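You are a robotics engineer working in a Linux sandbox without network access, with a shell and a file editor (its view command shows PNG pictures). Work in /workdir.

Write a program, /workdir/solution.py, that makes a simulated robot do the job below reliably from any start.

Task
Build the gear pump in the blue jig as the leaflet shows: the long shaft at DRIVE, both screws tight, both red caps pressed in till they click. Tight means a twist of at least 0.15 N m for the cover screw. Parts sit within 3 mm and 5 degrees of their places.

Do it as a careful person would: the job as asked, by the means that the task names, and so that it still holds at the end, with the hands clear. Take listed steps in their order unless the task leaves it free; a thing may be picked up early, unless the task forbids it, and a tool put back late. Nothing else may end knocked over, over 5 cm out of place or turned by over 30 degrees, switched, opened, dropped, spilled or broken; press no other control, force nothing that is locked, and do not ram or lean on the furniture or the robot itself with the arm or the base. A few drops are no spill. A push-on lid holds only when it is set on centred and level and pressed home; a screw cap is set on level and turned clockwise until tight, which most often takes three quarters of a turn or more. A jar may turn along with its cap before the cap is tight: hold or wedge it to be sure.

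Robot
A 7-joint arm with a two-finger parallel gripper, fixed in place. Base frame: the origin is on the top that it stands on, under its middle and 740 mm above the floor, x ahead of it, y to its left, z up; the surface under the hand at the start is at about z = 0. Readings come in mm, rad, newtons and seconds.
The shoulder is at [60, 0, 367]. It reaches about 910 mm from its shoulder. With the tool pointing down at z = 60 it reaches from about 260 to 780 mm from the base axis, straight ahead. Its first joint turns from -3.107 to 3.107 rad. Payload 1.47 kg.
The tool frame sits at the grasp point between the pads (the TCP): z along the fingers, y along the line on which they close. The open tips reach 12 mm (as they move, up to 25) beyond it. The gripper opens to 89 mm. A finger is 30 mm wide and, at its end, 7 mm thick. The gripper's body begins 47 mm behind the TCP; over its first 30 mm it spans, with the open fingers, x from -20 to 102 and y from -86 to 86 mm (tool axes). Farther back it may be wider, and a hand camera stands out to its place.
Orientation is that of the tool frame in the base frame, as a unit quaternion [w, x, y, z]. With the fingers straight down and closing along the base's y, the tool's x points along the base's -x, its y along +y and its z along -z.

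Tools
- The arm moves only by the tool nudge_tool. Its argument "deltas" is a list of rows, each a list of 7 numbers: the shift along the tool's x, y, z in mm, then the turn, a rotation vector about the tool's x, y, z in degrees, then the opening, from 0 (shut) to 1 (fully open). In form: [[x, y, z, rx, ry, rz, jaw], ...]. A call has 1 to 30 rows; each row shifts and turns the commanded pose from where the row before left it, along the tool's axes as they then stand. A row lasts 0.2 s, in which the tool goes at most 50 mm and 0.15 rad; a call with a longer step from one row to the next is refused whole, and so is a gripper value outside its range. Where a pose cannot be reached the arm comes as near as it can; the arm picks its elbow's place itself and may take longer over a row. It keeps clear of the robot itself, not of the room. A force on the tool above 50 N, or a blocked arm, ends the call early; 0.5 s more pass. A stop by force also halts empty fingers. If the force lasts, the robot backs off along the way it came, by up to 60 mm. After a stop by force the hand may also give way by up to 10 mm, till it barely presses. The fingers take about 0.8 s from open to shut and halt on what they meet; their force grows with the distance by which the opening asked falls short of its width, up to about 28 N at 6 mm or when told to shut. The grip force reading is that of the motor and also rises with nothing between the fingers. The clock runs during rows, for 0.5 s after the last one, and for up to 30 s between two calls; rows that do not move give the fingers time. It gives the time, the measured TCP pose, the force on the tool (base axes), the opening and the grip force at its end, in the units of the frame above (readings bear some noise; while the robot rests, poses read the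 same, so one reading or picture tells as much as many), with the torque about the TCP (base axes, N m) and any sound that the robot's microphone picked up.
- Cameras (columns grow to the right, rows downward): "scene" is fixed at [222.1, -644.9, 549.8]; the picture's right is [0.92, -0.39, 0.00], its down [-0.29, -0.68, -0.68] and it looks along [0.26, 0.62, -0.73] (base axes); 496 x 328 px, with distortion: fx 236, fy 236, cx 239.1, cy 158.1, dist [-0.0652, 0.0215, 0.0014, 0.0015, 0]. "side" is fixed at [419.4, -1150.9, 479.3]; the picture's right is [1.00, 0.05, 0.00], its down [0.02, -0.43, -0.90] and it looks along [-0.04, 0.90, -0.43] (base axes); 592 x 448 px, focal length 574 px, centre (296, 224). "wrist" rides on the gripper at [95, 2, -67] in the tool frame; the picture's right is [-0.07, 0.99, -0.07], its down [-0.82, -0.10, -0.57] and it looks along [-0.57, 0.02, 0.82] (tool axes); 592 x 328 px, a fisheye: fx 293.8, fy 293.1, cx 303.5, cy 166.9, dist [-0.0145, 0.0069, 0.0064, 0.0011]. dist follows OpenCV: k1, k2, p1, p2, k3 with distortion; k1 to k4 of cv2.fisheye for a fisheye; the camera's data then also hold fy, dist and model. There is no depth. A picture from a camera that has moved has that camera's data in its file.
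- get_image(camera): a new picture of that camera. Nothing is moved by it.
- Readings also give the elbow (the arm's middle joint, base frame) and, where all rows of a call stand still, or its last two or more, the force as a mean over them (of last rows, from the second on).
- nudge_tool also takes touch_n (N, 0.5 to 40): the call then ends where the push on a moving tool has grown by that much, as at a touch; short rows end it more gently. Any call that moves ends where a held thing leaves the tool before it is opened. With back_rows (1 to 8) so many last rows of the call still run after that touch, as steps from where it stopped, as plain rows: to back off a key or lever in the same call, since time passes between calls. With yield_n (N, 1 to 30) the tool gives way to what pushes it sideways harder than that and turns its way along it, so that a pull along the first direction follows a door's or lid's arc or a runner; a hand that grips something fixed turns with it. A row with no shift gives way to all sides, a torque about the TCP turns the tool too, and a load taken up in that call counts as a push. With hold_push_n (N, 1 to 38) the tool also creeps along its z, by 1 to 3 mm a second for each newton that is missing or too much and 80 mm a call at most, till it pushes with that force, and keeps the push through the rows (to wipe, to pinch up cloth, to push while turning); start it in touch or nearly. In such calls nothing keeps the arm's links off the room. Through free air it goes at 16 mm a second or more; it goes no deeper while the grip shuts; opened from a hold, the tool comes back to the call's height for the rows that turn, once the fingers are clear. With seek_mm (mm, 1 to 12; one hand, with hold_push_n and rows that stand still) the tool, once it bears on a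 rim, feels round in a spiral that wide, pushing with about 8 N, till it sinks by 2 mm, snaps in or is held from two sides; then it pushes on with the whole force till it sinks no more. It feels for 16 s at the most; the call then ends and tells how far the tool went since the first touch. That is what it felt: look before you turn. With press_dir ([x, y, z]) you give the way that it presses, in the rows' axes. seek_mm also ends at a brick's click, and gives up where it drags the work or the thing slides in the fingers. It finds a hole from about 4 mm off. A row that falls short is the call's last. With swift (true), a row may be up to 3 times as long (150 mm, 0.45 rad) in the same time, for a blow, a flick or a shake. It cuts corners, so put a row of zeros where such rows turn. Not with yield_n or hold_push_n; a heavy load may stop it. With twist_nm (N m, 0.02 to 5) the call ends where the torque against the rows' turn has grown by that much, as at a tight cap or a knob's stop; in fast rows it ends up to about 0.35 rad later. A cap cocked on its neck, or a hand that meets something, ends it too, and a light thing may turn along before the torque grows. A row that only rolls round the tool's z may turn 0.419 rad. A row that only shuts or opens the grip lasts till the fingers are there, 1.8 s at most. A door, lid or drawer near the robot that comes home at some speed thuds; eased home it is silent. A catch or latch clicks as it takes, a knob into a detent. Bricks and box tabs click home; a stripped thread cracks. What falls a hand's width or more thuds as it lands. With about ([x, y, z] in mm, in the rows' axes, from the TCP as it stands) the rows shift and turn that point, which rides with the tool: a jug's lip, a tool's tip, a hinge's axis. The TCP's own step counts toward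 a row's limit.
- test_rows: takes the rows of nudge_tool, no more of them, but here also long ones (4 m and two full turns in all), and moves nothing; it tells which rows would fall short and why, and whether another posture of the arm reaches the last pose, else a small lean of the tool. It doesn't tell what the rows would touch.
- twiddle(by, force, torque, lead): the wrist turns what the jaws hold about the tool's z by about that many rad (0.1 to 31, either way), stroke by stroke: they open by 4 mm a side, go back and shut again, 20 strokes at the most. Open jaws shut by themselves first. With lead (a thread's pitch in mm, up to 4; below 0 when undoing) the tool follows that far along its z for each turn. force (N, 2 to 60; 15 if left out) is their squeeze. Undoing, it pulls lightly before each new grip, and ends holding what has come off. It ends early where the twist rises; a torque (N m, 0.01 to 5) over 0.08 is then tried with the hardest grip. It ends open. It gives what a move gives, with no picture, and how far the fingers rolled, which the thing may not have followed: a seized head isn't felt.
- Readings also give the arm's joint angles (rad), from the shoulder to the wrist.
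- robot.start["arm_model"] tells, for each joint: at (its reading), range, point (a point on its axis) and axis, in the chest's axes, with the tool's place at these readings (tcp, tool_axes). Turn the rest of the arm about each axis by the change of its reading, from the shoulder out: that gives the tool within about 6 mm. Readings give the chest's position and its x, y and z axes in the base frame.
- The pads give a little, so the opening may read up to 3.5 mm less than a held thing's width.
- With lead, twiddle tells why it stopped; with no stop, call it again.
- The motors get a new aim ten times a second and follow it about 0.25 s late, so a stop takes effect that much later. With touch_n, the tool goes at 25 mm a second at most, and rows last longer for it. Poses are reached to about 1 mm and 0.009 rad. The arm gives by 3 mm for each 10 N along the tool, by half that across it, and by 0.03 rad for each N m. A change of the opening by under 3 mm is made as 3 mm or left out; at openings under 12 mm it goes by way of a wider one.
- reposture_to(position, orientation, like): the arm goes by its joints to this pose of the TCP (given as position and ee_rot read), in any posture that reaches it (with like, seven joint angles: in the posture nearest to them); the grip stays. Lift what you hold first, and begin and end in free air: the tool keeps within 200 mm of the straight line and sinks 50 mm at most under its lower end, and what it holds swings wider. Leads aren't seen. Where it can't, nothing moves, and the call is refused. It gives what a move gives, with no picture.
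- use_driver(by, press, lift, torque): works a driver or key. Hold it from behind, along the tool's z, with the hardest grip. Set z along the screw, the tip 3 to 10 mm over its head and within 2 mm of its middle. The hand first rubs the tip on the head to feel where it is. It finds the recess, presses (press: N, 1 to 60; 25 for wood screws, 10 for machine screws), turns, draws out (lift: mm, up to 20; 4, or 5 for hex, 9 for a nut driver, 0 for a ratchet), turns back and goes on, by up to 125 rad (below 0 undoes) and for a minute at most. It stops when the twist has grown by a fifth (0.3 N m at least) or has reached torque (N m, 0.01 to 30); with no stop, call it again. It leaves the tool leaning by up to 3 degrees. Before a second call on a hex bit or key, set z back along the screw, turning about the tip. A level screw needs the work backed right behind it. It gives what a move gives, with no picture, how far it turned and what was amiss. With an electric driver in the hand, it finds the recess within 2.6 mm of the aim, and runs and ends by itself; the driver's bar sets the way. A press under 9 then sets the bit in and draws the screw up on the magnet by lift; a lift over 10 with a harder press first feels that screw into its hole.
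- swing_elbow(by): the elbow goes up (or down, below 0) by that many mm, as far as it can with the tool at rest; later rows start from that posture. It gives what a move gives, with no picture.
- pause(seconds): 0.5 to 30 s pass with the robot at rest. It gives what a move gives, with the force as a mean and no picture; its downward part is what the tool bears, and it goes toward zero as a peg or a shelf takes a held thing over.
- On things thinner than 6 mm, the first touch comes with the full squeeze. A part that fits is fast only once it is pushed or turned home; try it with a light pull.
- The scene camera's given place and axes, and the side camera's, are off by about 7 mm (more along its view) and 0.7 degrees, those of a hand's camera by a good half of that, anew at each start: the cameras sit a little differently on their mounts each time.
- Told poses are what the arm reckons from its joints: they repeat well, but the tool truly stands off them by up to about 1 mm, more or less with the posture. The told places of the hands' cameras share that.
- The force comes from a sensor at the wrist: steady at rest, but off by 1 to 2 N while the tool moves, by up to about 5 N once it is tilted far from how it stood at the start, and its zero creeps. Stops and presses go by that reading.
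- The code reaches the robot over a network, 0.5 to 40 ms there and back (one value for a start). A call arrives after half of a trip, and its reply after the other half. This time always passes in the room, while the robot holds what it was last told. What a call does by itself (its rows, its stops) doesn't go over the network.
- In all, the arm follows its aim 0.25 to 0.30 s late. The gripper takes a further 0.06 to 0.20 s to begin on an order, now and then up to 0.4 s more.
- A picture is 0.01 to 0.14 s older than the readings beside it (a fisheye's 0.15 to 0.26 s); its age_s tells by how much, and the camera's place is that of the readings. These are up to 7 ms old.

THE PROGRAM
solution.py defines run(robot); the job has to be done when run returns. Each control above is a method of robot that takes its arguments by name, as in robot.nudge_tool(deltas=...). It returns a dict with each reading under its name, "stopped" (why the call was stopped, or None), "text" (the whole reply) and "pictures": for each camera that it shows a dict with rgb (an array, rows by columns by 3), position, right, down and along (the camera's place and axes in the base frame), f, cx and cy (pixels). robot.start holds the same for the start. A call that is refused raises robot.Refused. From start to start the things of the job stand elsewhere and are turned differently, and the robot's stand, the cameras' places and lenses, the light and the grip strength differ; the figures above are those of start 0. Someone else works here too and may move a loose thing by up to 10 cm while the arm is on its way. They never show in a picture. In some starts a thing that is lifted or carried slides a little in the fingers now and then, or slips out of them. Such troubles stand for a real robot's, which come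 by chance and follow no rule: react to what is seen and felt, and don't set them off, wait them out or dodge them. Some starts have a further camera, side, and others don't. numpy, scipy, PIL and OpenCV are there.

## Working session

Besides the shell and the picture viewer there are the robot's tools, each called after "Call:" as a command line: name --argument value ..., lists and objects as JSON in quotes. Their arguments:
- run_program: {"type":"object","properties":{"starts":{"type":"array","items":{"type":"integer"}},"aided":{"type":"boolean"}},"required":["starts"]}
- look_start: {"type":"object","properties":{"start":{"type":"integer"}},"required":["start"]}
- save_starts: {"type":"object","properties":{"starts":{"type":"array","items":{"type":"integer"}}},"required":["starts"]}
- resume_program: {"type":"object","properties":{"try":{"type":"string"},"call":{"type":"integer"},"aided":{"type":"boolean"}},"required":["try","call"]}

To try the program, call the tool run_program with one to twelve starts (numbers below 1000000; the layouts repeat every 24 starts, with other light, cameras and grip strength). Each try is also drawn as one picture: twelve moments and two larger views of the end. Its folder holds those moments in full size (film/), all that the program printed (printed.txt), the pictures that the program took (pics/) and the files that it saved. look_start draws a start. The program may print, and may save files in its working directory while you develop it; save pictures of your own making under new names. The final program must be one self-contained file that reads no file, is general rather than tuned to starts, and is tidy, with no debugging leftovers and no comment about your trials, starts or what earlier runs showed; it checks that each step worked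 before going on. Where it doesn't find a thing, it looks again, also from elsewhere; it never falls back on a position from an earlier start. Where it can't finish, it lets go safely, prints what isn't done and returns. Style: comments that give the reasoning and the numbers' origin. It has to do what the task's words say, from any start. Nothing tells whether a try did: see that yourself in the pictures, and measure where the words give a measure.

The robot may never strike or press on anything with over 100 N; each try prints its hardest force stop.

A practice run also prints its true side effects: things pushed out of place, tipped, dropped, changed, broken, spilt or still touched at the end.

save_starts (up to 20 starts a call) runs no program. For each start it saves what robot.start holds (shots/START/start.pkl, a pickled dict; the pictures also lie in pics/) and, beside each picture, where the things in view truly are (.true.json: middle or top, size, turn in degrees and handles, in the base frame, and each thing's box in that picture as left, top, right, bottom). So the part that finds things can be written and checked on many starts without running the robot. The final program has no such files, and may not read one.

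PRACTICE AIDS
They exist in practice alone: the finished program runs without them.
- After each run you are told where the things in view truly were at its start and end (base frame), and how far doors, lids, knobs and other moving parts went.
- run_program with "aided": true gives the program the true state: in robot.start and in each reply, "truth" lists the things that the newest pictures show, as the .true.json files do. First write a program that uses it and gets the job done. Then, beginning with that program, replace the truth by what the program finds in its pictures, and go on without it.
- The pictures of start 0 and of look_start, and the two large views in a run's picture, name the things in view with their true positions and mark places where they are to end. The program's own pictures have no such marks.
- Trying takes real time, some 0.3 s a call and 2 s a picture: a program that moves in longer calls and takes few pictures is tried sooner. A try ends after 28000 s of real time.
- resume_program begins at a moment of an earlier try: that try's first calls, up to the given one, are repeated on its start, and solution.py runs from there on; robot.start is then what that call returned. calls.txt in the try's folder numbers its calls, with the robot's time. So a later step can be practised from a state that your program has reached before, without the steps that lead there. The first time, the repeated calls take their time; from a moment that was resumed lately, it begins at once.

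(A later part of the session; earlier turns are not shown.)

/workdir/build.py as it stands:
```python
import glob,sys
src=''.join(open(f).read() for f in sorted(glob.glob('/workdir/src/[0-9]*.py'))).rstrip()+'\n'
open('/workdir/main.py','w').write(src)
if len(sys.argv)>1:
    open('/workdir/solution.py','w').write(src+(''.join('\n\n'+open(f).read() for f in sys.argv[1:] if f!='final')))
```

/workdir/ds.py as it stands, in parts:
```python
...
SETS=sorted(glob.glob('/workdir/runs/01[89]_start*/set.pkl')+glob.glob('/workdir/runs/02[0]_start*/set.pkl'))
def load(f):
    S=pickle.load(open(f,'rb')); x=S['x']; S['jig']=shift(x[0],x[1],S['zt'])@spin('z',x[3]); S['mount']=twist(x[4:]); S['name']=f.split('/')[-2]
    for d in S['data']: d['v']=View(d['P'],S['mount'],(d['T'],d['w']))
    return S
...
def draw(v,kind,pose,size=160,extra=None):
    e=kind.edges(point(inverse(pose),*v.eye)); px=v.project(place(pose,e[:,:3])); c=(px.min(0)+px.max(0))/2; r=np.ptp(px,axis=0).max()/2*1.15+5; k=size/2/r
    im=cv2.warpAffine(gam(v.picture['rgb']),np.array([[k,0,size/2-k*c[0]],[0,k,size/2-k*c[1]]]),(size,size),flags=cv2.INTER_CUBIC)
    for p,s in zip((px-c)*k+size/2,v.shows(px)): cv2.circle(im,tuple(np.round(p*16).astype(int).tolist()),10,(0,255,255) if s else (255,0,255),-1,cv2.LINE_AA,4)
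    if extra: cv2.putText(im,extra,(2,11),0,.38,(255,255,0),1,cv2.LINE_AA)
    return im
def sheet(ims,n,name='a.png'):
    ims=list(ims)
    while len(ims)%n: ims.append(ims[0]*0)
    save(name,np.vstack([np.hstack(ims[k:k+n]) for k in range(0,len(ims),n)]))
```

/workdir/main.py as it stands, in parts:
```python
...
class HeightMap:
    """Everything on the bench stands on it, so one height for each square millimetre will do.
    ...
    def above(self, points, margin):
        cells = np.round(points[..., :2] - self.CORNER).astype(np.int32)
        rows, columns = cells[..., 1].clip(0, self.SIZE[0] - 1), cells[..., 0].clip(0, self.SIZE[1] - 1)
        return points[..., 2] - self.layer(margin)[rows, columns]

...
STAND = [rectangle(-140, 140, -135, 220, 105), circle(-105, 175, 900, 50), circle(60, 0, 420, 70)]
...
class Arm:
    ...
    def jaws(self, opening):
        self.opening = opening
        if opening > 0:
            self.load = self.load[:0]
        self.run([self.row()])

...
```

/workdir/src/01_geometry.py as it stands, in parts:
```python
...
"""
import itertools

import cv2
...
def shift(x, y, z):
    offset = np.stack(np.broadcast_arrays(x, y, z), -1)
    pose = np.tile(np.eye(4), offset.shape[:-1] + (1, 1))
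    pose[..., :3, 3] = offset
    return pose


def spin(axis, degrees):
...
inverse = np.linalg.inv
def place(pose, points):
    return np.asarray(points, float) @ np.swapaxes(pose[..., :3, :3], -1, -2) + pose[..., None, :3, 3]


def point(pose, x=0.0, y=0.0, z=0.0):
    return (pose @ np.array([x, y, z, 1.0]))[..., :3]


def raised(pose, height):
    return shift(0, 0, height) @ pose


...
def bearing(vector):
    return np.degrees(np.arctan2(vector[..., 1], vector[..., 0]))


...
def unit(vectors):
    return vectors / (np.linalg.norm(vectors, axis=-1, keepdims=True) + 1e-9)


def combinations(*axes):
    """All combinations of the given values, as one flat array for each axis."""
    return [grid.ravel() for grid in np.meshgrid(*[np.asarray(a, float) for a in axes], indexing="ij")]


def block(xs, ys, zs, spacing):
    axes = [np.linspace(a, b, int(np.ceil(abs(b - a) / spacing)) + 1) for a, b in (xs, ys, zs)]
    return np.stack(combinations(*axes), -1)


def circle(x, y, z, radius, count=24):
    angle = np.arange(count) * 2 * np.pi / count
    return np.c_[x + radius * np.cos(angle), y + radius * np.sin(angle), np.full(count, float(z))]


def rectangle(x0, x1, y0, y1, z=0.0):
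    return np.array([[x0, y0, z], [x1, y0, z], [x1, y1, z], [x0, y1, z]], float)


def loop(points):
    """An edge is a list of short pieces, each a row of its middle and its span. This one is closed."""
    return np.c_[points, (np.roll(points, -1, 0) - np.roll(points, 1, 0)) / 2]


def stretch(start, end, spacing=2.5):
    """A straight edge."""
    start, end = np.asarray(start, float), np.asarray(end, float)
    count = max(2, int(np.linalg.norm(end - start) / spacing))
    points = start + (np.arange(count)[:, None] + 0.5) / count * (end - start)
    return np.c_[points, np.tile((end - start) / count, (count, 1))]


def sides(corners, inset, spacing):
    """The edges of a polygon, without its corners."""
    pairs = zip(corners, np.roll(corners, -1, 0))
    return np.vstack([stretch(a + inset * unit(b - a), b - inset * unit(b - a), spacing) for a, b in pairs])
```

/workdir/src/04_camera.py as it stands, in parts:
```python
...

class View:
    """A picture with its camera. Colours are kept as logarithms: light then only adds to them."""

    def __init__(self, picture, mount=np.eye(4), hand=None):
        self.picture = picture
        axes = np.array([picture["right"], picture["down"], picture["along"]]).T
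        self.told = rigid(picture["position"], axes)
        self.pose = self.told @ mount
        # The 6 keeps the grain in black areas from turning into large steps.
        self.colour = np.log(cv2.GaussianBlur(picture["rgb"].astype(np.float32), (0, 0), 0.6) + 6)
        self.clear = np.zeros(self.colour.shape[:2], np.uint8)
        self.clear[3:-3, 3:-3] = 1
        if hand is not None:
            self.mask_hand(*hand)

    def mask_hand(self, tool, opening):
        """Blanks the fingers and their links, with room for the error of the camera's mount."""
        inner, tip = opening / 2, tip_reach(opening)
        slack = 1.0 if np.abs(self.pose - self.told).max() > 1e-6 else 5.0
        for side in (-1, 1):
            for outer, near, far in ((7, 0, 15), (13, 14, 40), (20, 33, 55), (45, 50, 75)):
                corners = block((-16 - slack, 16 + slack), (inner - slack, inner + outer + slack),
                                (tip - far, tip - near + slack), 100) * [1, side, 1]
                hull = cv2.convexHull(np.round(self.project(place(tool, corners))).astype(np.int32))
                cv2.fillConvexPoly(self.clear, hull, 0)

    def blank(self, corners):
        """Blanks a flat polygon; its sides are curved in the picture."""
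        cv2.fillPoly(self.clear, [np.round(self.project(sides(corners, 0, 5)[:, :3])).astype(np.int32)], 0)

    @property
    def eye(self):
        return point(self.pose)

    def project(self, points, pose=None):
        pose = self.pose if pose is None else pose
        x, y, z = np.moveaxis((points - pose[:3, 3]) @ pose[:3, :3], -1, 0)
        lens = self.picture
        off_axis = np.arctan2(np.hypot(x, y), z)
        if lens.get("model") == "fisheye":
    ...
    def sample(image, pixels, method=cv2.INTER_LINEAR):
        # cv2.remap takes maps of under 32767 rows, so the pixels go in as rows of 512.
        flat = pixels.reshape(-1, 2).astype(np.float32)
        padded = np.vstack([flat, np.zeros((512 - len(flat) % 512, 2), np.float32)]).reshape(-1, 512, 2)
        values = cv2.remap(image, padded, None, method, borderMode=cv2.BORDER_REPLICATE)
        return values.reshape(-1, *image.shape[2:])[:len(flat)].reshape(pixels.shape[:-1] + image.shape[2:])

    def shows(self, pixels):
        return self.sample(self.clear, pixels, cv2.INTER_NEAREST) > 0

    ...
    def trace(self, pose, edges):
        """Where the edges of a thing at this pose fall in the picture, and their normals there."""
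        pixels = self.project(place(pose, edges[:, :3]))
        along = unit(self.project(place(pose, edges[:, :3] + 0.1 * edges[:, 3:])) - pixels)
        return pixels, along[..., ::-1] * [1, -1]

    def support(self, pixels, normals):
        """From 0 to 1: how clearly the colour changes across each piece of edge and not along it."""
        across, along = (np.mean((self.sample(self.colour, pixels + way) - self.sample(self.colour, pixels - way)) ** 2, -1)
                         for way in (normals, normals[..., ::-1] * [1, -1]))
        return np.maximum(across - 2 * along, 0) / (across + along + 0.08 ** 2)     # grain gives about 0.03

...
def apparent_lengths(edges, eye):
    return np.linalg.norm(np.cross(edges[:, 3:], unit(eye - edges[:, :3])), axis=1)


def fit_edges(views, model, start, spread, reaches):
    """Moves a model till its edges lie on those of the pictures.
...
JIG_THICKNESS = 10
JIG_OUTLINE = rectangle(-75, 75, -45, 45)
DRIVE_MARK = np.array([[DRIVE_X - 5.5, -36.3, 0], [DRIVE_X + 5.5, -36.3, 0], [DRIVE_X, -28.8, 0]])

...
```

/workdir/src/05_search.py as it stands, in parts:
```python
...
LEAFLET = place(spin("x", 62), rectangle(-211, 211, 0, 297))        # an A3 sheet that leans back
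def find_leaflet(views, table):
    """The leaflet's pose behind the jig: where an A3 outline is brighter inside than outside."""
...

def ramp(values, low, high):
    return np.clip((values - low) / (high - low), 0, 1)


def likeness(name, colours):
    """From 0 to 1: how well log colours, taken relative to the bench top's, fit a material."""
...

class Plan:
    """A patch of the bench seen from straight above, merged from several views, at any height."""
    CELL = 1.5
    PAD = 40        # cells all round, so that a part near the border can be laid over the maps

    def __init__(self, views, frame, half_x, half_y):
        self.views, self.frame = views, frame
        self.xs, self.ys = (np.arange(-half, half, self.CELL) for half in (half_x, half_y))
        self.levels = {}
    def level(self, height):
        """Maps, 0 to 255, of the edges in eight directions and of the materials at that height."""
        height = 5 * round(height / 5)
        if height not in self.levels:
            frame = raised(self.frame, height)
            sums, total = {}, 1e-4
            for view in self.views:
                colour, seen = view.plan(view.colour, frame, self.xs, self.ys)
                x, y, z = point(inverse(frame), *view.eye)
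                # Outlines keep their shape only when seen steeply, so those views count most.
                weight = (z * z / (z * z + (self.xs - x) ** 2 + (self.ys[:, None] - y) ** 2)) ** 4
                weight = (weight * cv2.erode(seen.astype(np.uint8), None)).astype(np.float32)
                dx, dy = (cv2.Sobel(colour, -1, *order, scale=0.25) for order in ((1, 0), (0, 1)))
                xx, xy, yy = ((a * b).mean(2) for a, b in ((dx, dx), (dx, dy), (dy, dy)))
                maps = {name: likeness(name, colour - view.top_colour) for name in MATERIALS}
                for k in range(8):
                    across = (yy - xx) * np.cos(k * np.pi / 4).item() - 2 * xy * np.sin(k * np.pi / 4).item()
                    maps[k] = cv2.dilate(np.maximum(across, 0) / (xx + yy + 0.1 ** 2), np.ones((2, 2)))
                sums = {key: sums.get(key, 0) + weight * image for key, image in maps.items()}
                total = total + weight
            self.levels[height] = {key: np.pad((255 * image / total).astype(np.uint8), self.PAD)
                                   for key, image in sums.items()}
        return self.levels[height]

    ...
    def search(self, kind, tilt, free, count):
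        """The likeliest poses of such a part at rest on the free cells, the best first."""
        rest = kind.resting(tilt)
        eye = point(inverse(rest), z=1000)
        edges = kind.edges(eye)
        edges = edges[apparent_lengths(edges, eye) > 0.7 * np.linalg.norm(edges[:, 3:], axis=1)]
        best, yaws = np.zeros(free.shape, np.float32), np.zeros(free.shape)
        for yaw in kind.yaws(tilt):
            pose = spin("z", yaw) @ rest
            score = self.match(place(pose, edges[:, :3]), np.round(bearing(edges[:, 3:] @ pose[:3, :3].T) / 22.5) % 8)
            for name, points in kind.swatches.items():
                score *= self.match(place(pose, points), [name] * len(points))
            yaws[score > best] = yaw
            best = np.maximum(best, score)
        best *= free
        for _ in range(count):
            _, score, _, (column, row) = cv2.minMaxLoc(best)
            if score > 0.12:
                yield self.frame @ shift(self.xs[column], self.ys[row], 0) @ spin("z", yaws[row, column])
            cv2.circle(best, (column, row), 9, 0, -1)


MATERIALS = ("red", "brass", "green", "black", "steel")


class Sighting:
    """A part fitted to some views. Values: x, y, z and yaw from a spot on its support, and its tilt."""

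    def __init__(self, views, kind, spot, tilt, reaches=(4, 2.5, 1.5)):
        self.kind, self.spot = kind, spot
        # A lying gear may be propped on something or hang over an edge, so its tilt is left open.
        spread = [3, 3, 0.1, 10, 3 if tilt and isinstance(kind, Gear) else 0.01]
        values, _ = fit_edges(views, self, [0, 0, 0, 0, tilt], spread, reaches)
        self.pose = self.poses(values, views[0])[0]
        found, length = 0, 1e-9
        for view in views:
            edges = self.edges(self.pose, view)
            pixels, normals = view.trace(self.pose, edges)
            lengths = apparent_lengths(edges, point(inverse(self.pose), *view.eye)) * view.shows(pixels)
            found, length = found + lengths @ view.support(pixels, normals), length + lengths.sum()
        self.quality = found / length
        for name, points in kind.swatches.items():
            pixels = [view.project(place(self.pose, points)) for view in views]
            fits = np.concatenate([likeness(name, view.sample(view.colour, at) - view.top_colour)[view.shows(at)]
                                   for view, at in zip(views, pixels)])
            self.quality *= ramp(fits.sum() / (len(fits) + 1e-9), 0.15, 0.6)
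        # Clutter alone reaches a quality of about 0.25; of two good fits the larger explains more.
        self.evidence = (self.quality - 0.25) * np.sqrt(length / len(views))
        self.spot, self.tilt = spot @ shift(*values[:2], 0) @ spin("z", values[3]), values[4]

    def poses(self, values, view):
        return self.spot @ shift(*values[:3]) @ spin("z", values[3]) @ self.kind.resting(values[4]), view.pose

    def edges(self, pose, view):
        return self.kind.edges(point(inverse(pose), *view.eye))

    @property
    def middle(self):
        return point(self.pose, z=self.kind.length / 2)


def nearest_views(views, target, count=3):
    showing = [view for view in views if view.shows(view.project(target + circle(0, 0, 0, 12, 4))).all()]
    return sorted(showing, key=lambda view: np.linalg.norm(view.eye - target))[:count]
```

View /workdir/v/a.png

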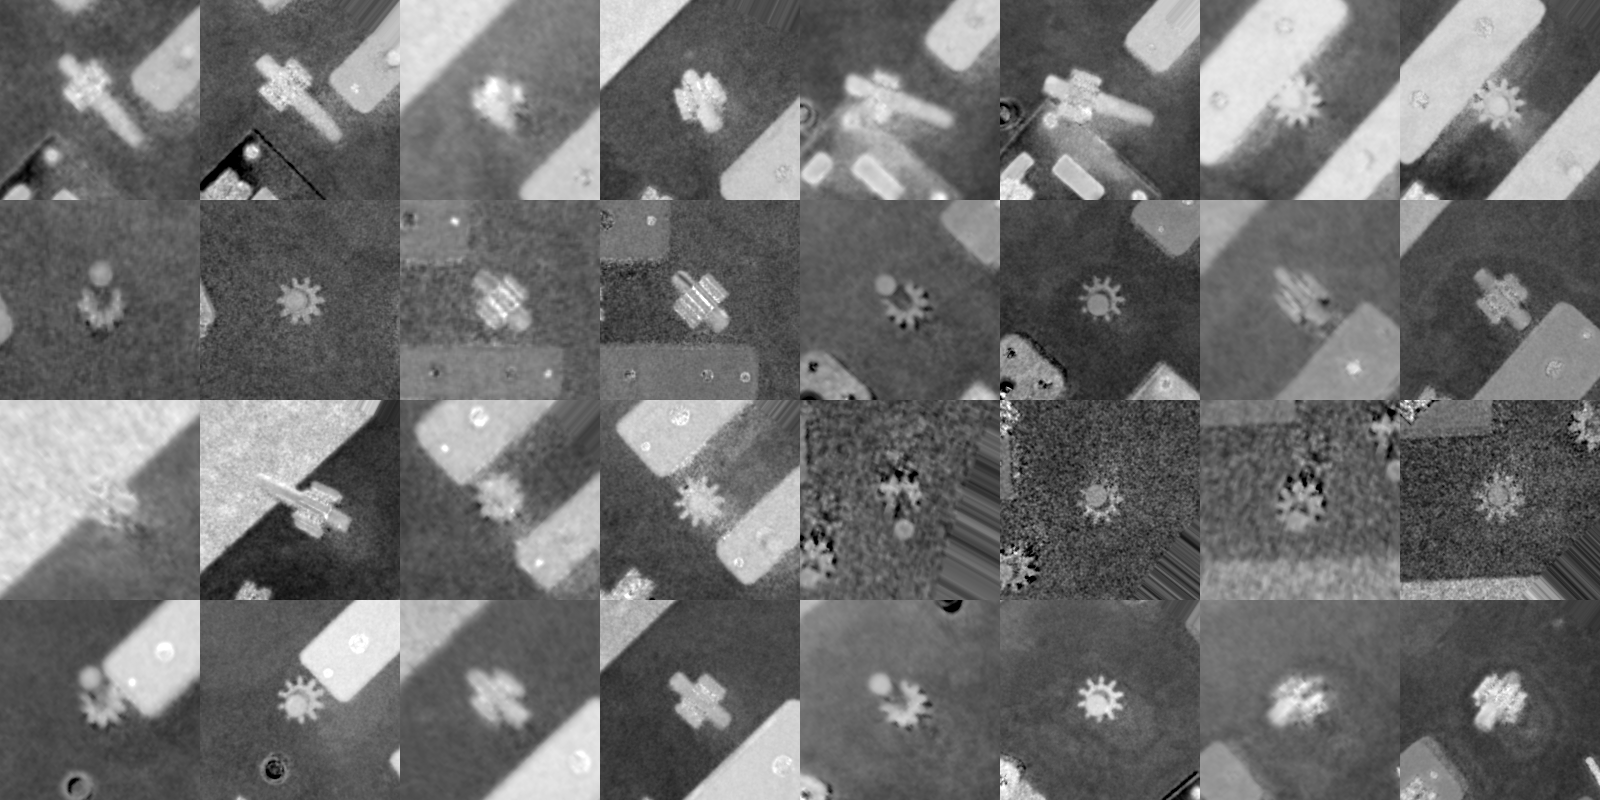

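```bash
cd /workdir && cat > src/02_parts.py <<'E'
# ---------------------------------------------------------------------------------------------
# The kinds of part
# ---------------------------------------------------------------------------------------------
# All sizes of the parts, the jig and the racks were measured in calibrated wrist pictures and with
# the jaws. A part's frame sits in the middle of its underside as it stands in the pump. For an eye
# given in that frame, a kind tells its edges and its swatches: points of a known material.

def from_above(eye):
    return unit(eye)[2] > 0.68


class Slab:
    """End plate, housing or cover: 92 x 54 x 18 with rounded corners."""
    length = 18
    rests = (0,)
    DOWEL_HOLES = ((-33, -16), (33, 16))
    SCREW_HOLES = ((33, -16), (-33, 16))
    OUTLINE = np.vstack([circle(x, y, 0, 9.5, 16)[np.arange(4 * k, 4 * k + 5) % 16]
                         for k, (x, y) in enumerate([(36.5, 17.5), (-36.5, 17.5), (-36.5, -17.5), (36.5, -17.5)])])
    skin = np.vstack([OUTLINE, OUTLINE + [0, 0, length], block((-36, 36), (-27, 27), (0, 0), 9)])

    def __init__(self, name, material, rings, period):
        self.name, self.material, self.period = name, material, period
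        top = self.length
        rims = [sides(rectangle(-46, 46, -27, 27, top - 0.5), 9, 4)]
        rims += [loop(circle(x, y, top, 5.4, 12)) for x, y in self.DOWEL_HOLES]
        rims += [loop(circle(x, y, top, 4.6, 12)) for x, y in self.SCREW_HOLES]
        for x, y, radius in rings:
            rim = loop(circle(x, y, top, radius, int(2.2 * radius)))
            rims.append(rim[rim[:, 0] * x >= 0])        # the housing's two bores run into each other
        self.rims = np.vstack(rims)
        self.marks = {material: np.vstack([rectangle(-20, 20, -22, 22, top), circle(0, 0, top, 38, 2)])}

    def edges(self, eye):
        return self.rims

    def swatches(self, eye):
        return self.marks

    def yaws(self, tilt):
        return np.arange(0, self.period, 4.0)

    def resting(self, tilt):
        return np.eye(4)

    def obstacles(self, pose):
        return [place(pose, self.skin)]


class Turned:
    """A part made of round sections, each given as (from z, to z, radius)."""
    period = 360

    def __init__(self, name, material, sections, rests, reversible=False, bore=0):
        self.name, self.material, self.sections = name, material, np.array(sections, float)
        self.rests, self.reversible, self.bore = rests, reversible, bore
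        self.length = self.sections[-1, 1]
        self.skin = np.vstack([circle(0, 0, z, radius, 12) for low, high, radius in sections for z in (low, high)])

    def edges(self, eye):
        rows = np.vstack([rows for section in self.sections for rows in self.section_edges(eye, *section)])
        # Only the outline counts, where the line of sight misses the part both before and behind.
        # The exception is a metal end face, which shines against the part's own flank.
        steps = np.arange(1, 45, 1.5)
        if not (from_above(eye) and self.material in ("steel", "bright", "brass")):
            steps = np.r_[steps, -steps]
        rays = rows[:, None, :3] + steps[:, None] * unit(eye - rows[:, :3])[:, None]
        inside = [(rays[..., 2] > low + 0.3) & (rays[..., 2] < high - 0.3)
                  & (np.hypot(rays[..., 0], rays[..., 1]) < radius - 0.8) for low, high, radius in self.sections]
        rows = rows[~np.any(inside, axis=(0, 2))]
        if self.bore and from_above(eye):
            rows = np.vstack([rows, loop(circle(0, 0, self.length, self.bore, 16))])
        return rows

    def section_edges(self, eye, low, high, radius):
        rows = [loop(circle(0, 0, z, radius - 0.5, 16)) for z in (low, high)]       # the rims are chamfered
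        aside = np.hypot(*eye[:2])
        if aside > 3 * radius:
            for side in (-1, 1):
                tangent = spin("z", bearing(eye) + side * np.degrees(np.arccos(radius / aside)))
                rows.append(stretch(point(tangent, radius, 0, low + 0.5), point(tangent, radius, 0, high - 0.5),
                                    2 * np.linalg.norm(eye) / aside))
        return rows

    def swatches(self, eye):
        if from_above(eye):
            return {self.material: circle(0, 0, self.length, (self.bore + self.sections[-1, 2]) / 2, 8)}
        return {self.material: np.c_[np.zeros((8, 2)), np.linspace(2.5, self.length - 2.5, 8)]}

    def yaws(self, tilt):
        """Steps in which the ends move by about 3 mm."""
        if tilt % 180 == 0:
            return np.zeros(1)
        return np.arange(0, 180 if self.reversible and tilt == 90 else 360, 360 / round(self.length))

    def resting(self, tilt):
        """The pose at that tilt with the middle over the origin and the lowest point at z = 0."""
        pose = spin("y", tilt) @ shift(0, 0, -self.length / 2)
        return raised(pose, -place(pose, self.skin)[:, 2].min())

    def obstacles(self, pose):
        return list(place(pose, self.skin).reshape(len(self.sections), -1, 3))


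class Gear(Turned):
    """Ten teeth, from radius 9.4 to 15, on a 12 mm shaft."""
    period = 36
    FACE = 29.6
    TOOTH = np.array([[9.4, -1.4, 0], [12, -1.7, 0], [14.8, -0.7, 0], [14.8, 0.7, 0], [12, 1.7, 0], [9.4, 1.4, 0]])

    def __init__(self, name, length, rests, reversible):
        super().__init__(name, "steel", [(0, 12, 6), (12, self.FACE, 15), (self.FACE, length, 6)], rests, reversible)
        corners = place(spin("z", np.arange(0, 360, self.period)), self.TOOTH + [0, 0, self.FACE]).reshape(-1, 3)
        spans = np.roll(corners, -1, 0) - corners
        self.teeth = np.c_[corners + spans / 2, spans]

    def section_edges(self, eye, low, high, radius):
        rows = super().section_edges(eye, low, high, radius)
        if not from_above(eye):
            return rows
        # From above, the shaft's end is the clearest mark, and the teeth hide what lies under them.
        return rows * 2 if high > self.FACE else [self.teeth] if high == self.FACE else []

    def yaws(self, tilt):
        return super().yaws(tilt) if tilt else np.arange(0, self.period, 6.0)


DRIVE_X = -12.5         # where the drive shaft stands; the idler's is opposite
PORTS = ((0, -17), (0, 17))

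END_PLATE = Slab("end plate", "grey", [(x, 0, 9.3) for x in (DRIVE_X, -DRIVE_X)], period=180)
HOUSING = Slab("housing", "green", [(x, 0, 15.7) for x in (DRIVE_X, -DRIVE_X)], period=180)
COVER = Slab("cover", "grey", [(DRIVE_X, 0, 9), (DRIVE_X, 0, 6.3), (-DRIVE_X, 0, 8.2)]
             + [(x, y, 5.6) for x, y in PORTS], period=360)
COVER.marks["brass"] = circle(DRIVE_X, 0, COVER.length, 7.6, 8)     # the shaft seal tells its way round

# The rests are the tilts at which a part lies still: on an end, on a flank or on two rims.
BUSH = Turned("bush", "brass", [(0, 14, 9)], rests=(0, 90), reversible=True, bore=6.2)
DOWEL = Turned("dowel", "bright", [(0, 42, 5)], rests=(0, 90), reversible=True)
DRIVE_GEAR = Gear("drive gear", 67.6, rests=(0, 90, 103), reversible=False)
IDLER_GEAR = Gear("idler gear", 41.6, rests=(0, 54, 90), reversible=True)
SCREW = Turned("screw", "black", [(0, 40, 3.9), (40, 48, 6.5)], rests=(85.5,))
CAP = Turned("cap", "red", [(0, 8, 5.1), (8, 20, 8)], rests=(0, 90, 180))


E
python3 - <<'E'
s=open('/workdir/src/01_geometry.py').read()
s=s.replace("import itertools\n","import copy\nimport itertools\n")
open('/workdir/src/01_geometry.py','w').write(s)
s=open('/workdir/src/04_camera.py').read()
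s=s.replace('''                hull = cv2.convexHull(np.round(self.project(place(tool, corners))).astype(np.int32))
                cv2.fillConvexPoly(self.clear, hull, 0)
''','''                self.cover(place(tool, corners))

    def cover(self, points, rim=0):
        """Blanks a small convex thing, and so many pixels round it."""
        hull = cv2.convexHull(np.round(self.project(points)).astype(np.int32))
        cv2.fillConvexPoly(self.clear, hull, 0)
        cv2.polylines(self.clear, [hull], True, 0, 2 * rim + 1)
''')
s=s.replace('''    @property
    def eye(self):''','''    def copy(self):
        twin = copy.copy(self)
        twin.clear = self.clear.copy()
        return twin

    def learn_materials(self, top_points):
        """Maps from 0 to 1 of how well each pixel fits each material, given points of the bench top.

        Colours are taken relative to that top's, which cancels the light and the camera's cast.
        """
        pixels = self.project(top_points)
        self.top_colour = np.median(self.sample(self.colour, pixels)[self.shows(pixels)], 0)
        red, green, blue = cv2.split(cv2.GaussianBlur(self.colour, (0, 0), 0.7) - self.top_colour)
        warm, yellow = red - green, green - blue
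        grey = ramp(np.hypot(warm - 0.09, yellow + 0.05), 0.4, 0.2)
        # The top is a little green even in shadow, and bare steel is not.
        steel = grey * ramp(0.6 * warm - 0.4 * yellow, 0.005, 0.06)
        self.materials = {
            "red": ramp(warm, 0.35, 0.9),
            "brass": ramp(warm + yellow, 0.15, 0.4) * ramp(warm, 0.9, 0.6) * ramp(warm, -0.05, 0.1),
            "green": ramp(-warm, 0.1, 0.25) * ramp(yellow, -0.05, 0.08),
            "black": grey * ramp(green, -0.3, -0.9),
            "grey": grey,
            "steel": steel,
            "bright": steel * ramp(green, -0.7, -0.3)}

    def tinted(self, material):
        """This view with the material's map as a fourth colour, to bring out the outline of such a part."""
        twin = copy.copy(self)
        twin.colour = np.dstack([self.colour, self.top_colour.mean() + 0.3 * self.materials[material]])
        return twin

    @property
    def eye(self):''')
s=s.replace('''class View:''','''def ramp(values, low, high):
    return np.clip((values - low) / (high - low), 0, 1)


class View:''')
s=s.replace("        self.clear[3:-3, 3:-3] = 1\n","        self.clear[3:-3, 3:-3] = 1\n        self.top_colour, self.materials = None, {}\n")
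open('/workdir/src/04_camera.py','w').write(s)
s=open('/workdir/src/05_search.py').read()
s=s[:s.index('def ramp(')]+s[s.index('class Plan:'):s.index('MATERIALS = (')]
s=s.replace('''                colour, seen = view.plan(view.colour, frame, self.xs, self.ys)
''','''                layers, seen = view.plan(np.dstack([view.colour, *view.materials.values()]), frame, self.xs, self.ys)
                maps = dict(zip(view.materials, np.moveaxis(layers[..., 3:], -1, 0)))
                colour = np.dstack([layers[..., :3], 0.3 * maps["steel"]])
''').replace('''                maps = {name: likeness(name, colour - view.top_colour) for name in MATERIALS}
''','').replace("kind.swatches.items()","kind.swatches(eye).items()")
s+='''class Sighting:
    """A part fitted to some views. Values: x, y, z and yaw from a spot on its support, and its tilt.

    What lies below the floor is hidden in a hole.
    """

    def __init__(self, views, kind, spot, tilt=0, floor=-np.inf, reaches=(4, 2.5, 1.5)):
        self.kind, self.spot, self.floor = kind, spot, floor
        # A lying gear may be propped on something or hang over an edge, so its tilt is left open.
        spread = [3, 3, 0.1, 10, 2 if tilt and isinstance(kind, Gear) else 0.01]
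        values, _ = fit_edges(views, self, [0, 0, 0, 0, tilt], spread, reaches)
        self.pose = self.poses(values, views[0])[0]
        self.spot, self.tilt = spot @ shift(*values[:2], 0) @ spin("z", values[3]), values[4]
        self.quality, length = rate(views, self, self.pose)
        # Clutter alone reaches a quality of about 0.2; of two good fits the larger explains more.
        self.evidence = (self.quality - 0.2) * np.sqrt(length)

    def poses(self, values, view):
        return self.spot @ shift(*values[:3]) @ spin("z", values[3]) @ self.kind.resting(values[4]), view.pose

    def edges(self, pose, view):
        edges = self.kind.edges(point(inverse(pose), *view.eye))
        return edges[place(pose, edges[:, :3])[:, 2] > self.floor]

    @property
    def middle(self):
        return point(self.pose, z=self.kind.length / 2)

    def overlaps(self, other):
        """No two parts can bring their axes within 8 mm, and no two gears their teeth within 24."""
        if isinstance(self.kind, Gear) and isinstance(other.kind, Gear):
            if np.linalg.norm((point(self.pose, z=21) - point(other.pose, z=21))[:2]) < 22:
                return True
        mine, theirs = (place(s.pose, block((0, 0), (0, 0), (4, s.kind.length - 4), 4))[:, :2] for s in (self, other))
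        return np.linalg.norm(mine[:, None] - theirs, axis=2).min() < (7 if self.kind is SCREW else 10)


def rate(views, model, pose):
    """How much of the part's outline and colour the views bear out, and the length of outline seen."""
    found, length, fits = 0, 1e-9, {}
    for view in views:
        eye = point(inverse(pose), *view.eye)
        edges = model.edges(pose, view)
        pixels, normals = view.trace(pose, edges)
        lengths = apparent_lengths(edges, eye) * view.shows(pixels)
        found, length = found + lengths @ view.support(pixels, normals), length + lengths.sum()
        for name, points in model.kind.swatches(eye).items():
            pixels = view.project(place(pose, points))
            fits.setdefault(name, []).extend(view.sample(view.materials[name], pixels)[view.shows(pixels)])
    colour = np.prod([ramp(sum(values) / (len(values) + 1), 0.15, 0.6) for values in fits.values()])
    return colour * found / length, length / len(views)


def nearest_views(views, target, count=3):
    """The views from nearest by that show the target, without those from much farther off."""
    showing = [view for view in views if view.shows(view.project(target + circle(0, 0, 0, 8, 6))).mean() > 0.4]
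    showing.sort(key=lambda view: np.linalg.norm(view.eye - target))
    return [view for view in showing[:count]
            if np.linalg.norm(view.eye - target) < 1.3 * np.linalg.norm(showing[0].eye - target)]


'''
open('/workdir/src/05_search.py','w').write(s)
E
cat > src/06_bench.py <<'E'
# ---------------------------------------------------------------------------------------------
# What is known about the bench
# ---------------------------------------------------------------------------------------------

# The racks are bolted down beside the jig. In its frame: their tops, and for each kind of part
# its holes as (x, y, bottom, top).
RACKS = [rectangle(130, 320, -35, -5, 12), rectangle(135, 265, -132, -88, 8), rectangle(125, 220, 56, 84, 6)]
KEY_HOLDER = rectangle(282, 338, 55, 95, 40)
KEY_HANDLE = rectangle(272, 348, 64, 86, 111)
GEAR_HOLES = [(170, -110, -4, 8), (230, -110, -4, 8)]
RACK_HOLES = {DOWEL: [(159, -20, -6, 12), (203, -20, -6, 12)], SCREW: [(247, -20, -6, 12), (291, -20, -6, 12)],
              CAP: [(150, 70, -2, 6), (195, 70, -2, 6)], DRIVE_GEAR: GEAR_HOLES, IDLER_GEAR: GEAR_HOLES}

# The plainest come first: what has been recognised is blanked for the rest. The two gears can be
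# taken for each other, so they are decided together.
SEARCH_ORDER = [(COVER,), (HOUSING,), (END_PLATE,), (CAP,), (BUSH,), (SCREW,), (DRIVE_GEAR, IDLER_GEAR), (DOWEL,)]


def grown(corners, margin):
    return corners + margin * np.sign(corners - corners.mean(0)) * [1, 1, 0]


class Part:
    def __init__(self, kind):
        self.kind = kind
        self.seen = None        # its last Sighting, while it lies loose
        self.seat = None        # its pose in the pump's frame, once it is in the pump


class Bench:
    def __init__(self, jig, leaflet):
        self.jig = self.racks = self.pump = jig
        self.leaflet = leaflet
        kinds = [END_PLATE, HOUSING, COVER, DRIVE_GEAR, IDLER_GEAR] + 2 * [BUSH, DOWEL, SCREW, CAP]
        self.parts = [Part(kind) for kind in kinds]

    @property
    def top(self):
        """A frame on the bench top, under the jig."""
        return raised(self.jig, -JIG_THICKNESS)

    def fixtures(self):
        return [place(self.jig, JIG_OUTLINE), place(self.jig, JIG_BLOCKS)] + [
            place(self.racks, corners) for corners in RACKS + [KEY_HOLDER]]

    def part_obstacles(self, parts):
        return [points for part in parts if part.seen or part.seat is not None
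                for points in part.kind.obstacles(part.seen.pose if part.seen else self.pump @ part.seat)]

    def room(self, without=None):
        # The leaflet is a flight of steps up its slope; its prop reaches 195 mm back.
        leaflet = [place(self.leaflet, rectangle(-214, 214, y, 195, min(268, (y + 9) * np.tan(np.radians(62)))))
                   for y in range(-3, 140, 6)]
        parts = self.part_obstacles([part for part in self.parts if part is not without])
        return HeightMap(self.top[2, 3], STAND + self.fixtures() + [place(self.racks, KEY_HANDLE)] + leaflet + parts)

    def prepare(self, view):
        """Blanks the leaflet, whose drawings look like parts, and learns the colours."""
        view.blank(place(self.leaflet, LEAFLET * 1.03 - [0, 4, 0]))
        for height in (0, -10, -22):
            view.blank(place(raised(self.racks, height), grown(KEY_HANDLE, 2)))
        points = place(self.top, block((-330, 480), (-215, 260), (0.5, 0.5), 10))
        view.learn_materials(points[self.room().above(points, 8) > 0])
        return view

    def recognise(self, views, parts, frame, half_x, half_y):
        """Looks for these loose parts in a patch of the bench. Those that are not there count as lost."""
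        for part in parts:
            part.seen = None
        rest = [view.copy() for view in views]
        for view, corners in itertools.product(rest, self.fixtures()):
            for height in np.linspace(0, self.top[2, 3] - corners[0, 2], 5):
                view.blank(corners + 2 * unit(corners - corners.mean(0)) + [0, 0, height])
        plan = Plan(rest, frame, half_x, half_y)
        for kinds in SEARCH_ORDER:
            wanted = [part for part in parts if part.kind in kinds]
            if not wanted:
                continue
            for view, points in itertools.product(rest, self.part_obstacles(self.parts)):
                view.cover(points, 2)
            options = {kind: self.sightings(kind, views, plan) for kind in {part.kind for part in wanted}}
            choices = [choice for choice in itertools.product(*[options[part.kind] + [None] for part in wanted])
                       if not any(a and b and a.overlaps(b) for a, b in itertools.combinations(choice, 2))]
            best = max(choices, key=lambda choice: sum(seen.evidence for seen in choice if seen))
            for part, seen in zip(wanted, best):
                part.seen = seen

    def sightings(self, kind, views, plan):
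        """Whatever looks like this kind of part, on the bench top or in its rack."""
        x, y = np.meshgrid(plan.xs, plan.ys)
        free = self.room().above(place(plan.frame, np.stack([x, y, 0 * x + 1], -1)), 2) > 0
        guesses = [(False, spot, tilt, -np.inf) for tilt in kind.rests for spot in plan.search(kind, tilt, free, 3)]
        for x, y, bottom, top in RACK_HOLES.get(kind, []):
            spot = self.racks @ shift(x, y, bottom)
            if (np.abs(point(inverse(plan.frame) @ spot)[:2]) < [plan.xs[-1], plan.ys[-1]]).all():
                guesses += [(True, spot @ spin("z", yaw), 0, self.racks[2, 3] + top) for yaw in kind.yaws(0)[::2]]
        tinted = {racked: [view.tinted(kind.material) for view in (views if racked else plan.views)]
                  for racked in (False, True)}
        found = []
        for racked, spot, tilt, floor in guesses:
            near = nearest_views(tinted[racked], point(spot @ kind.resting(tilt), z=kind.length / 2))
            if near:
                found.append(Sighting(near, kind, spot, tilt, floor))
        return [seen for seen in found if seen.evidence > 0.8]


E
python3 - <<'E'
s=open('/workdir/src/04_camera.py').read()
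s=s.replace("DRIVE_MARK = ","JIG_BLOCKS = rectangle(-56, 56, -36, 36, 10)        # the hull of the stops that hold the end plate\nDRIVE_MARK = ",1)
open('/workdir/src/04_camera.py','w').write(s)
E
python3 build.py && cat >> ds.py <<'E'
NAMES={'pump end plate':END_PLATE,'pump housing':HOUSING,'pump cover':COVER,'drive gear':DRIVE_GEAR,'idler gear':IDLER_GEAR,'bearing bush':BUSH,'pump dowel':DOWEL,'cover screw':SCREW,'port cap':CAP}
E
cat > t3.py <<'E'
from ds import *
import time,sys
LOG={}
old=Bench.sightings
def new(self,kind,*a):
    LOG[kind]=old(self,kind,*a); return LOG[kind]
Bench.sightings=new
def rep(p,S):
    s=p.seen
    if not s: return p.kind.name[:5]+' LOST'
    T=[t for t in S['truth'] if NAMES.get(t['name']) is p.kind]; err=lambda s:min(np.linalg.norm(s.middle-t['centre']) for t in T)
    t=min(T,key=lambda t:np.linalg.norm(s.middle-t['centre'])); bad=lambda s:err(s)>3 or min(abs(s.tilt-t['tilt']),abs(180-s.tilt-t['tilt']))>12
    rival=max([o.evidence for o in LOG[p.kind] if err(o)>3 or (bad(o) and o.overlaps(s))]+[0])
    return '%s %.1f/%.1f%s'%(p.kind.name[:3],s.evidence,rival,' BAD(e%.0f T%d)'%(err(s),s.tilt) if bad(s) else '')
ims=[]
for f in [SETS[int(k)] for k in sys.argv[1:]]:
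    S=load(f); table=raised(S['jig'],-10); t0=time.time()
    B=Bench(S['jig'],find_leaflet([d['v'] for d in S['data'][:1]+S['data'][7:11]],table)[0])
    V=[B.prepare(d['v']) for d in S['data'] if d['tag']=='survey']
    B.recognise(V,B.parts,table@shift(70,0,0),420,300)
    print(S['name'],round(time.time()-t0),' '.join(rep(p,S) for p in B.parts[3:]))
    out=[]
    for d in S['data']:
        if d['tag'] in NAMES:
            k=NAMES[d['tag']]; p=min([p for p in B.parts if p.kind is k],key=lambda p:np.linalg.norm(p.seen.middle-d['target']) if p.seen else 20)
            near=[q for q in B.parts if q is p or (q.seen and np.linalg.norm((q.seen.middle-d['target'])[:2])<50)]
            B.recognise([B.prepare(d['v'])],near,shift(*d['target'][:2],table[2,3]),100,100)
            p=min([p for p in near if p.kind is k],key=lambda p:np.linalg.norm(p.seen.middle-d['target']) if p.seen else 20)
            if not isinstance(k,Slab): out.append(rep(p,S))
            if p.seen and k in(DRIVE_GEAR,IDLER_GEAR,CAP,DOWEL): ims.append(draw(d['v'],k,p.seen.pose))
    print('   close',' '.join(sorted(out)))
sheet(ims,10)
E
python3 t3.py 0 1 2 3 4 5 6 7
```

```text
018_start13 10 dri 5.5/2.5 idl 2.3/4.6 BAD(e3 T53) bus 4.7/1.2 dow 1.5/0.0 scr 7.0/4.8 cap 2.5/2.6 BAD(e7 T0) bus 5.7/2.1 dow 1.9/0.0 scr 5.8/4.8 cap 2.6/2.6 BAD(e6 T0)
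   close bus 7.0/0.0 bus 7.5/0.0 cap 4.2/1.9 cap 4.7/2.4 dow 2.5/0.0 dri 5.1/3.8 idler LOST scr 7.0/7.0 BAD(e3 T85) scr 7.7/3.5
018_start4 10 dri 3.9/1.3 idl 5.0/1.3 bus 5.9/1.7 dow 1.6/0.0 scr 5.9/3.0 cap 3.6/3.4 bus 5.5/1.7 dow 1.2/0.0 scr 4.9/3.0 cap 3.6/3.6 BAD(e3 T180)
   close bus 5.8/1.0 bus 6.0/0.0 cap 4.7/3.5 cap 4.8/2.6 dow 1.7/0.0 dri 3.7/2.8 idl 10.2/10.2 BAD(e6 T0) scr 6.4/3.5 scr 7.3/7.3 BAD(e4 T85)
019_start1 9 dri 4.6/2.5 idl 2.3/1.4 bus 5.3/1.8 dow 0.9/0.0 scr 7.2/4.1 cap 2.6/2.6 BAD(e5 T179) bus 6.0/1.8 dow 1.3/0.0 scr 7.3/4.1 cap 2.3/2.6 BAD(e4 T180)
   close bus 6.1/0.0 bus 6.9/0.0 cap 1.9/2.2 BAD(e4 T0) cap 4.4/2.0 dow 1.6/0.0 dri 7.8/7.8 BAD(e11 T0) idl 2.3/2.3 BAD(e16 T0) scr 7.2/3.6 scr 8.1/3.9
019_start18 10 dri 6.5/1.8 idl 1.4/1.4 BAD(e8 T74) bus 5.9/1.8 dow 0.9/0.0 scr 6.9/4.8 cap 3.0/2.3 bus 6.0/1.8 dowel LOST scr 6.2/4.8 cap 3.7/2.3
   close bus 6.8/1.1 bus 7.2/0.0 cap 4.7/0.0 cap 5.1/1.8 dow 1.5/0.0 dri 5.7/5.7 BAD(e13 T0) idl 4.7/1.5 scr 6.6/6.6 BAD(e5 T85) scr 7.4/3.6
019_start2 10 dri 3.1/3.1 BAD(e4 T111) idl 6.8/0.0 bus 5.7/3.0 dow 1.6/1.7 BAD(e218 T90) scr 5.2/1.1 cap 2.6/3.4 BAD(e4 T0) bus 5.5/2.7 dow 1.7/1.7 BAD(e471 T89) scr 4.1/1.1 cap 4.0/3.4
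   close bus 6.1/0.0 bus 6.7/1.4 cap 4.1/1.7 cap 4.6/2.0 dow 2.1/0.0 dri 2.8/2.8 BAD(e11 T91) idl 7.7/0.8 scr 5.2/0.0 scr 5.4/0.0
019_start27 10 dri 6.4/0.0 idl 6.4/0.0 bus 6.1/2.0 dow 1.5/1.0 scr 3.8/3.8 BAD(e4 T85) cap 2.7/2.8 bus 4.9/2.0 dow 1.3/1.0 screw LOST cap 2.8/2.8 BAD(e4 T180)
   close bus 6.6/0.0 bus 6.9/0.0 cap 4.6/1.8 cap 5.6/1.6 dow 1.4/0.0 dri 4.0/0.0 idl 7.8/7.8 BAD(e14 T0) scr 6.9/2.3 scr 7.2/3.2
019_start6 11 dri 5.2/1.5 idl 1.3/1.3 BAD(e3 T75) bus 5.1/1.3 dow 1.7/0.0 scr 7.1/4.2 cap 2.7/3.0 BAD(e4 T0) bus 6.3/2.7 dow 1.3/0.0 scr 3.8/4.2 cap 3.0/3.0 BAD(e3 T0)
   close bus 5.7/0.0 bus 7.2/0.0 cap 5.3/2.0 cap 5.6/1.5 dow 2.1/0.0 dri 7.2/7.2 BAD(e8 T0) idl 1.4/0.0 scr 5.3/0.0 scr 7.7/3.5
019_start9 10 dri 7.7/0.0 idl 1.1/0.9 bus 6.2/2.8 dow 1.0/0.0 scr 6.4/3.2 cap 2.9/2.0 bus 6.3/2.8 dow 1.3/0.0 scr 6.1/3.2 cap 3.7/2.0
   close bus 7.0/0.0 bus 7.1/0.9 cap 4.4/0.0 cap 4.9/1.7 dow 1.8/0.0 dri 4.7/0.0 idl 1.8/1.8 BAD(e4 T88) scr 5.3/2.4 scr 6.8/6.8 BAD(e4 T85)
```

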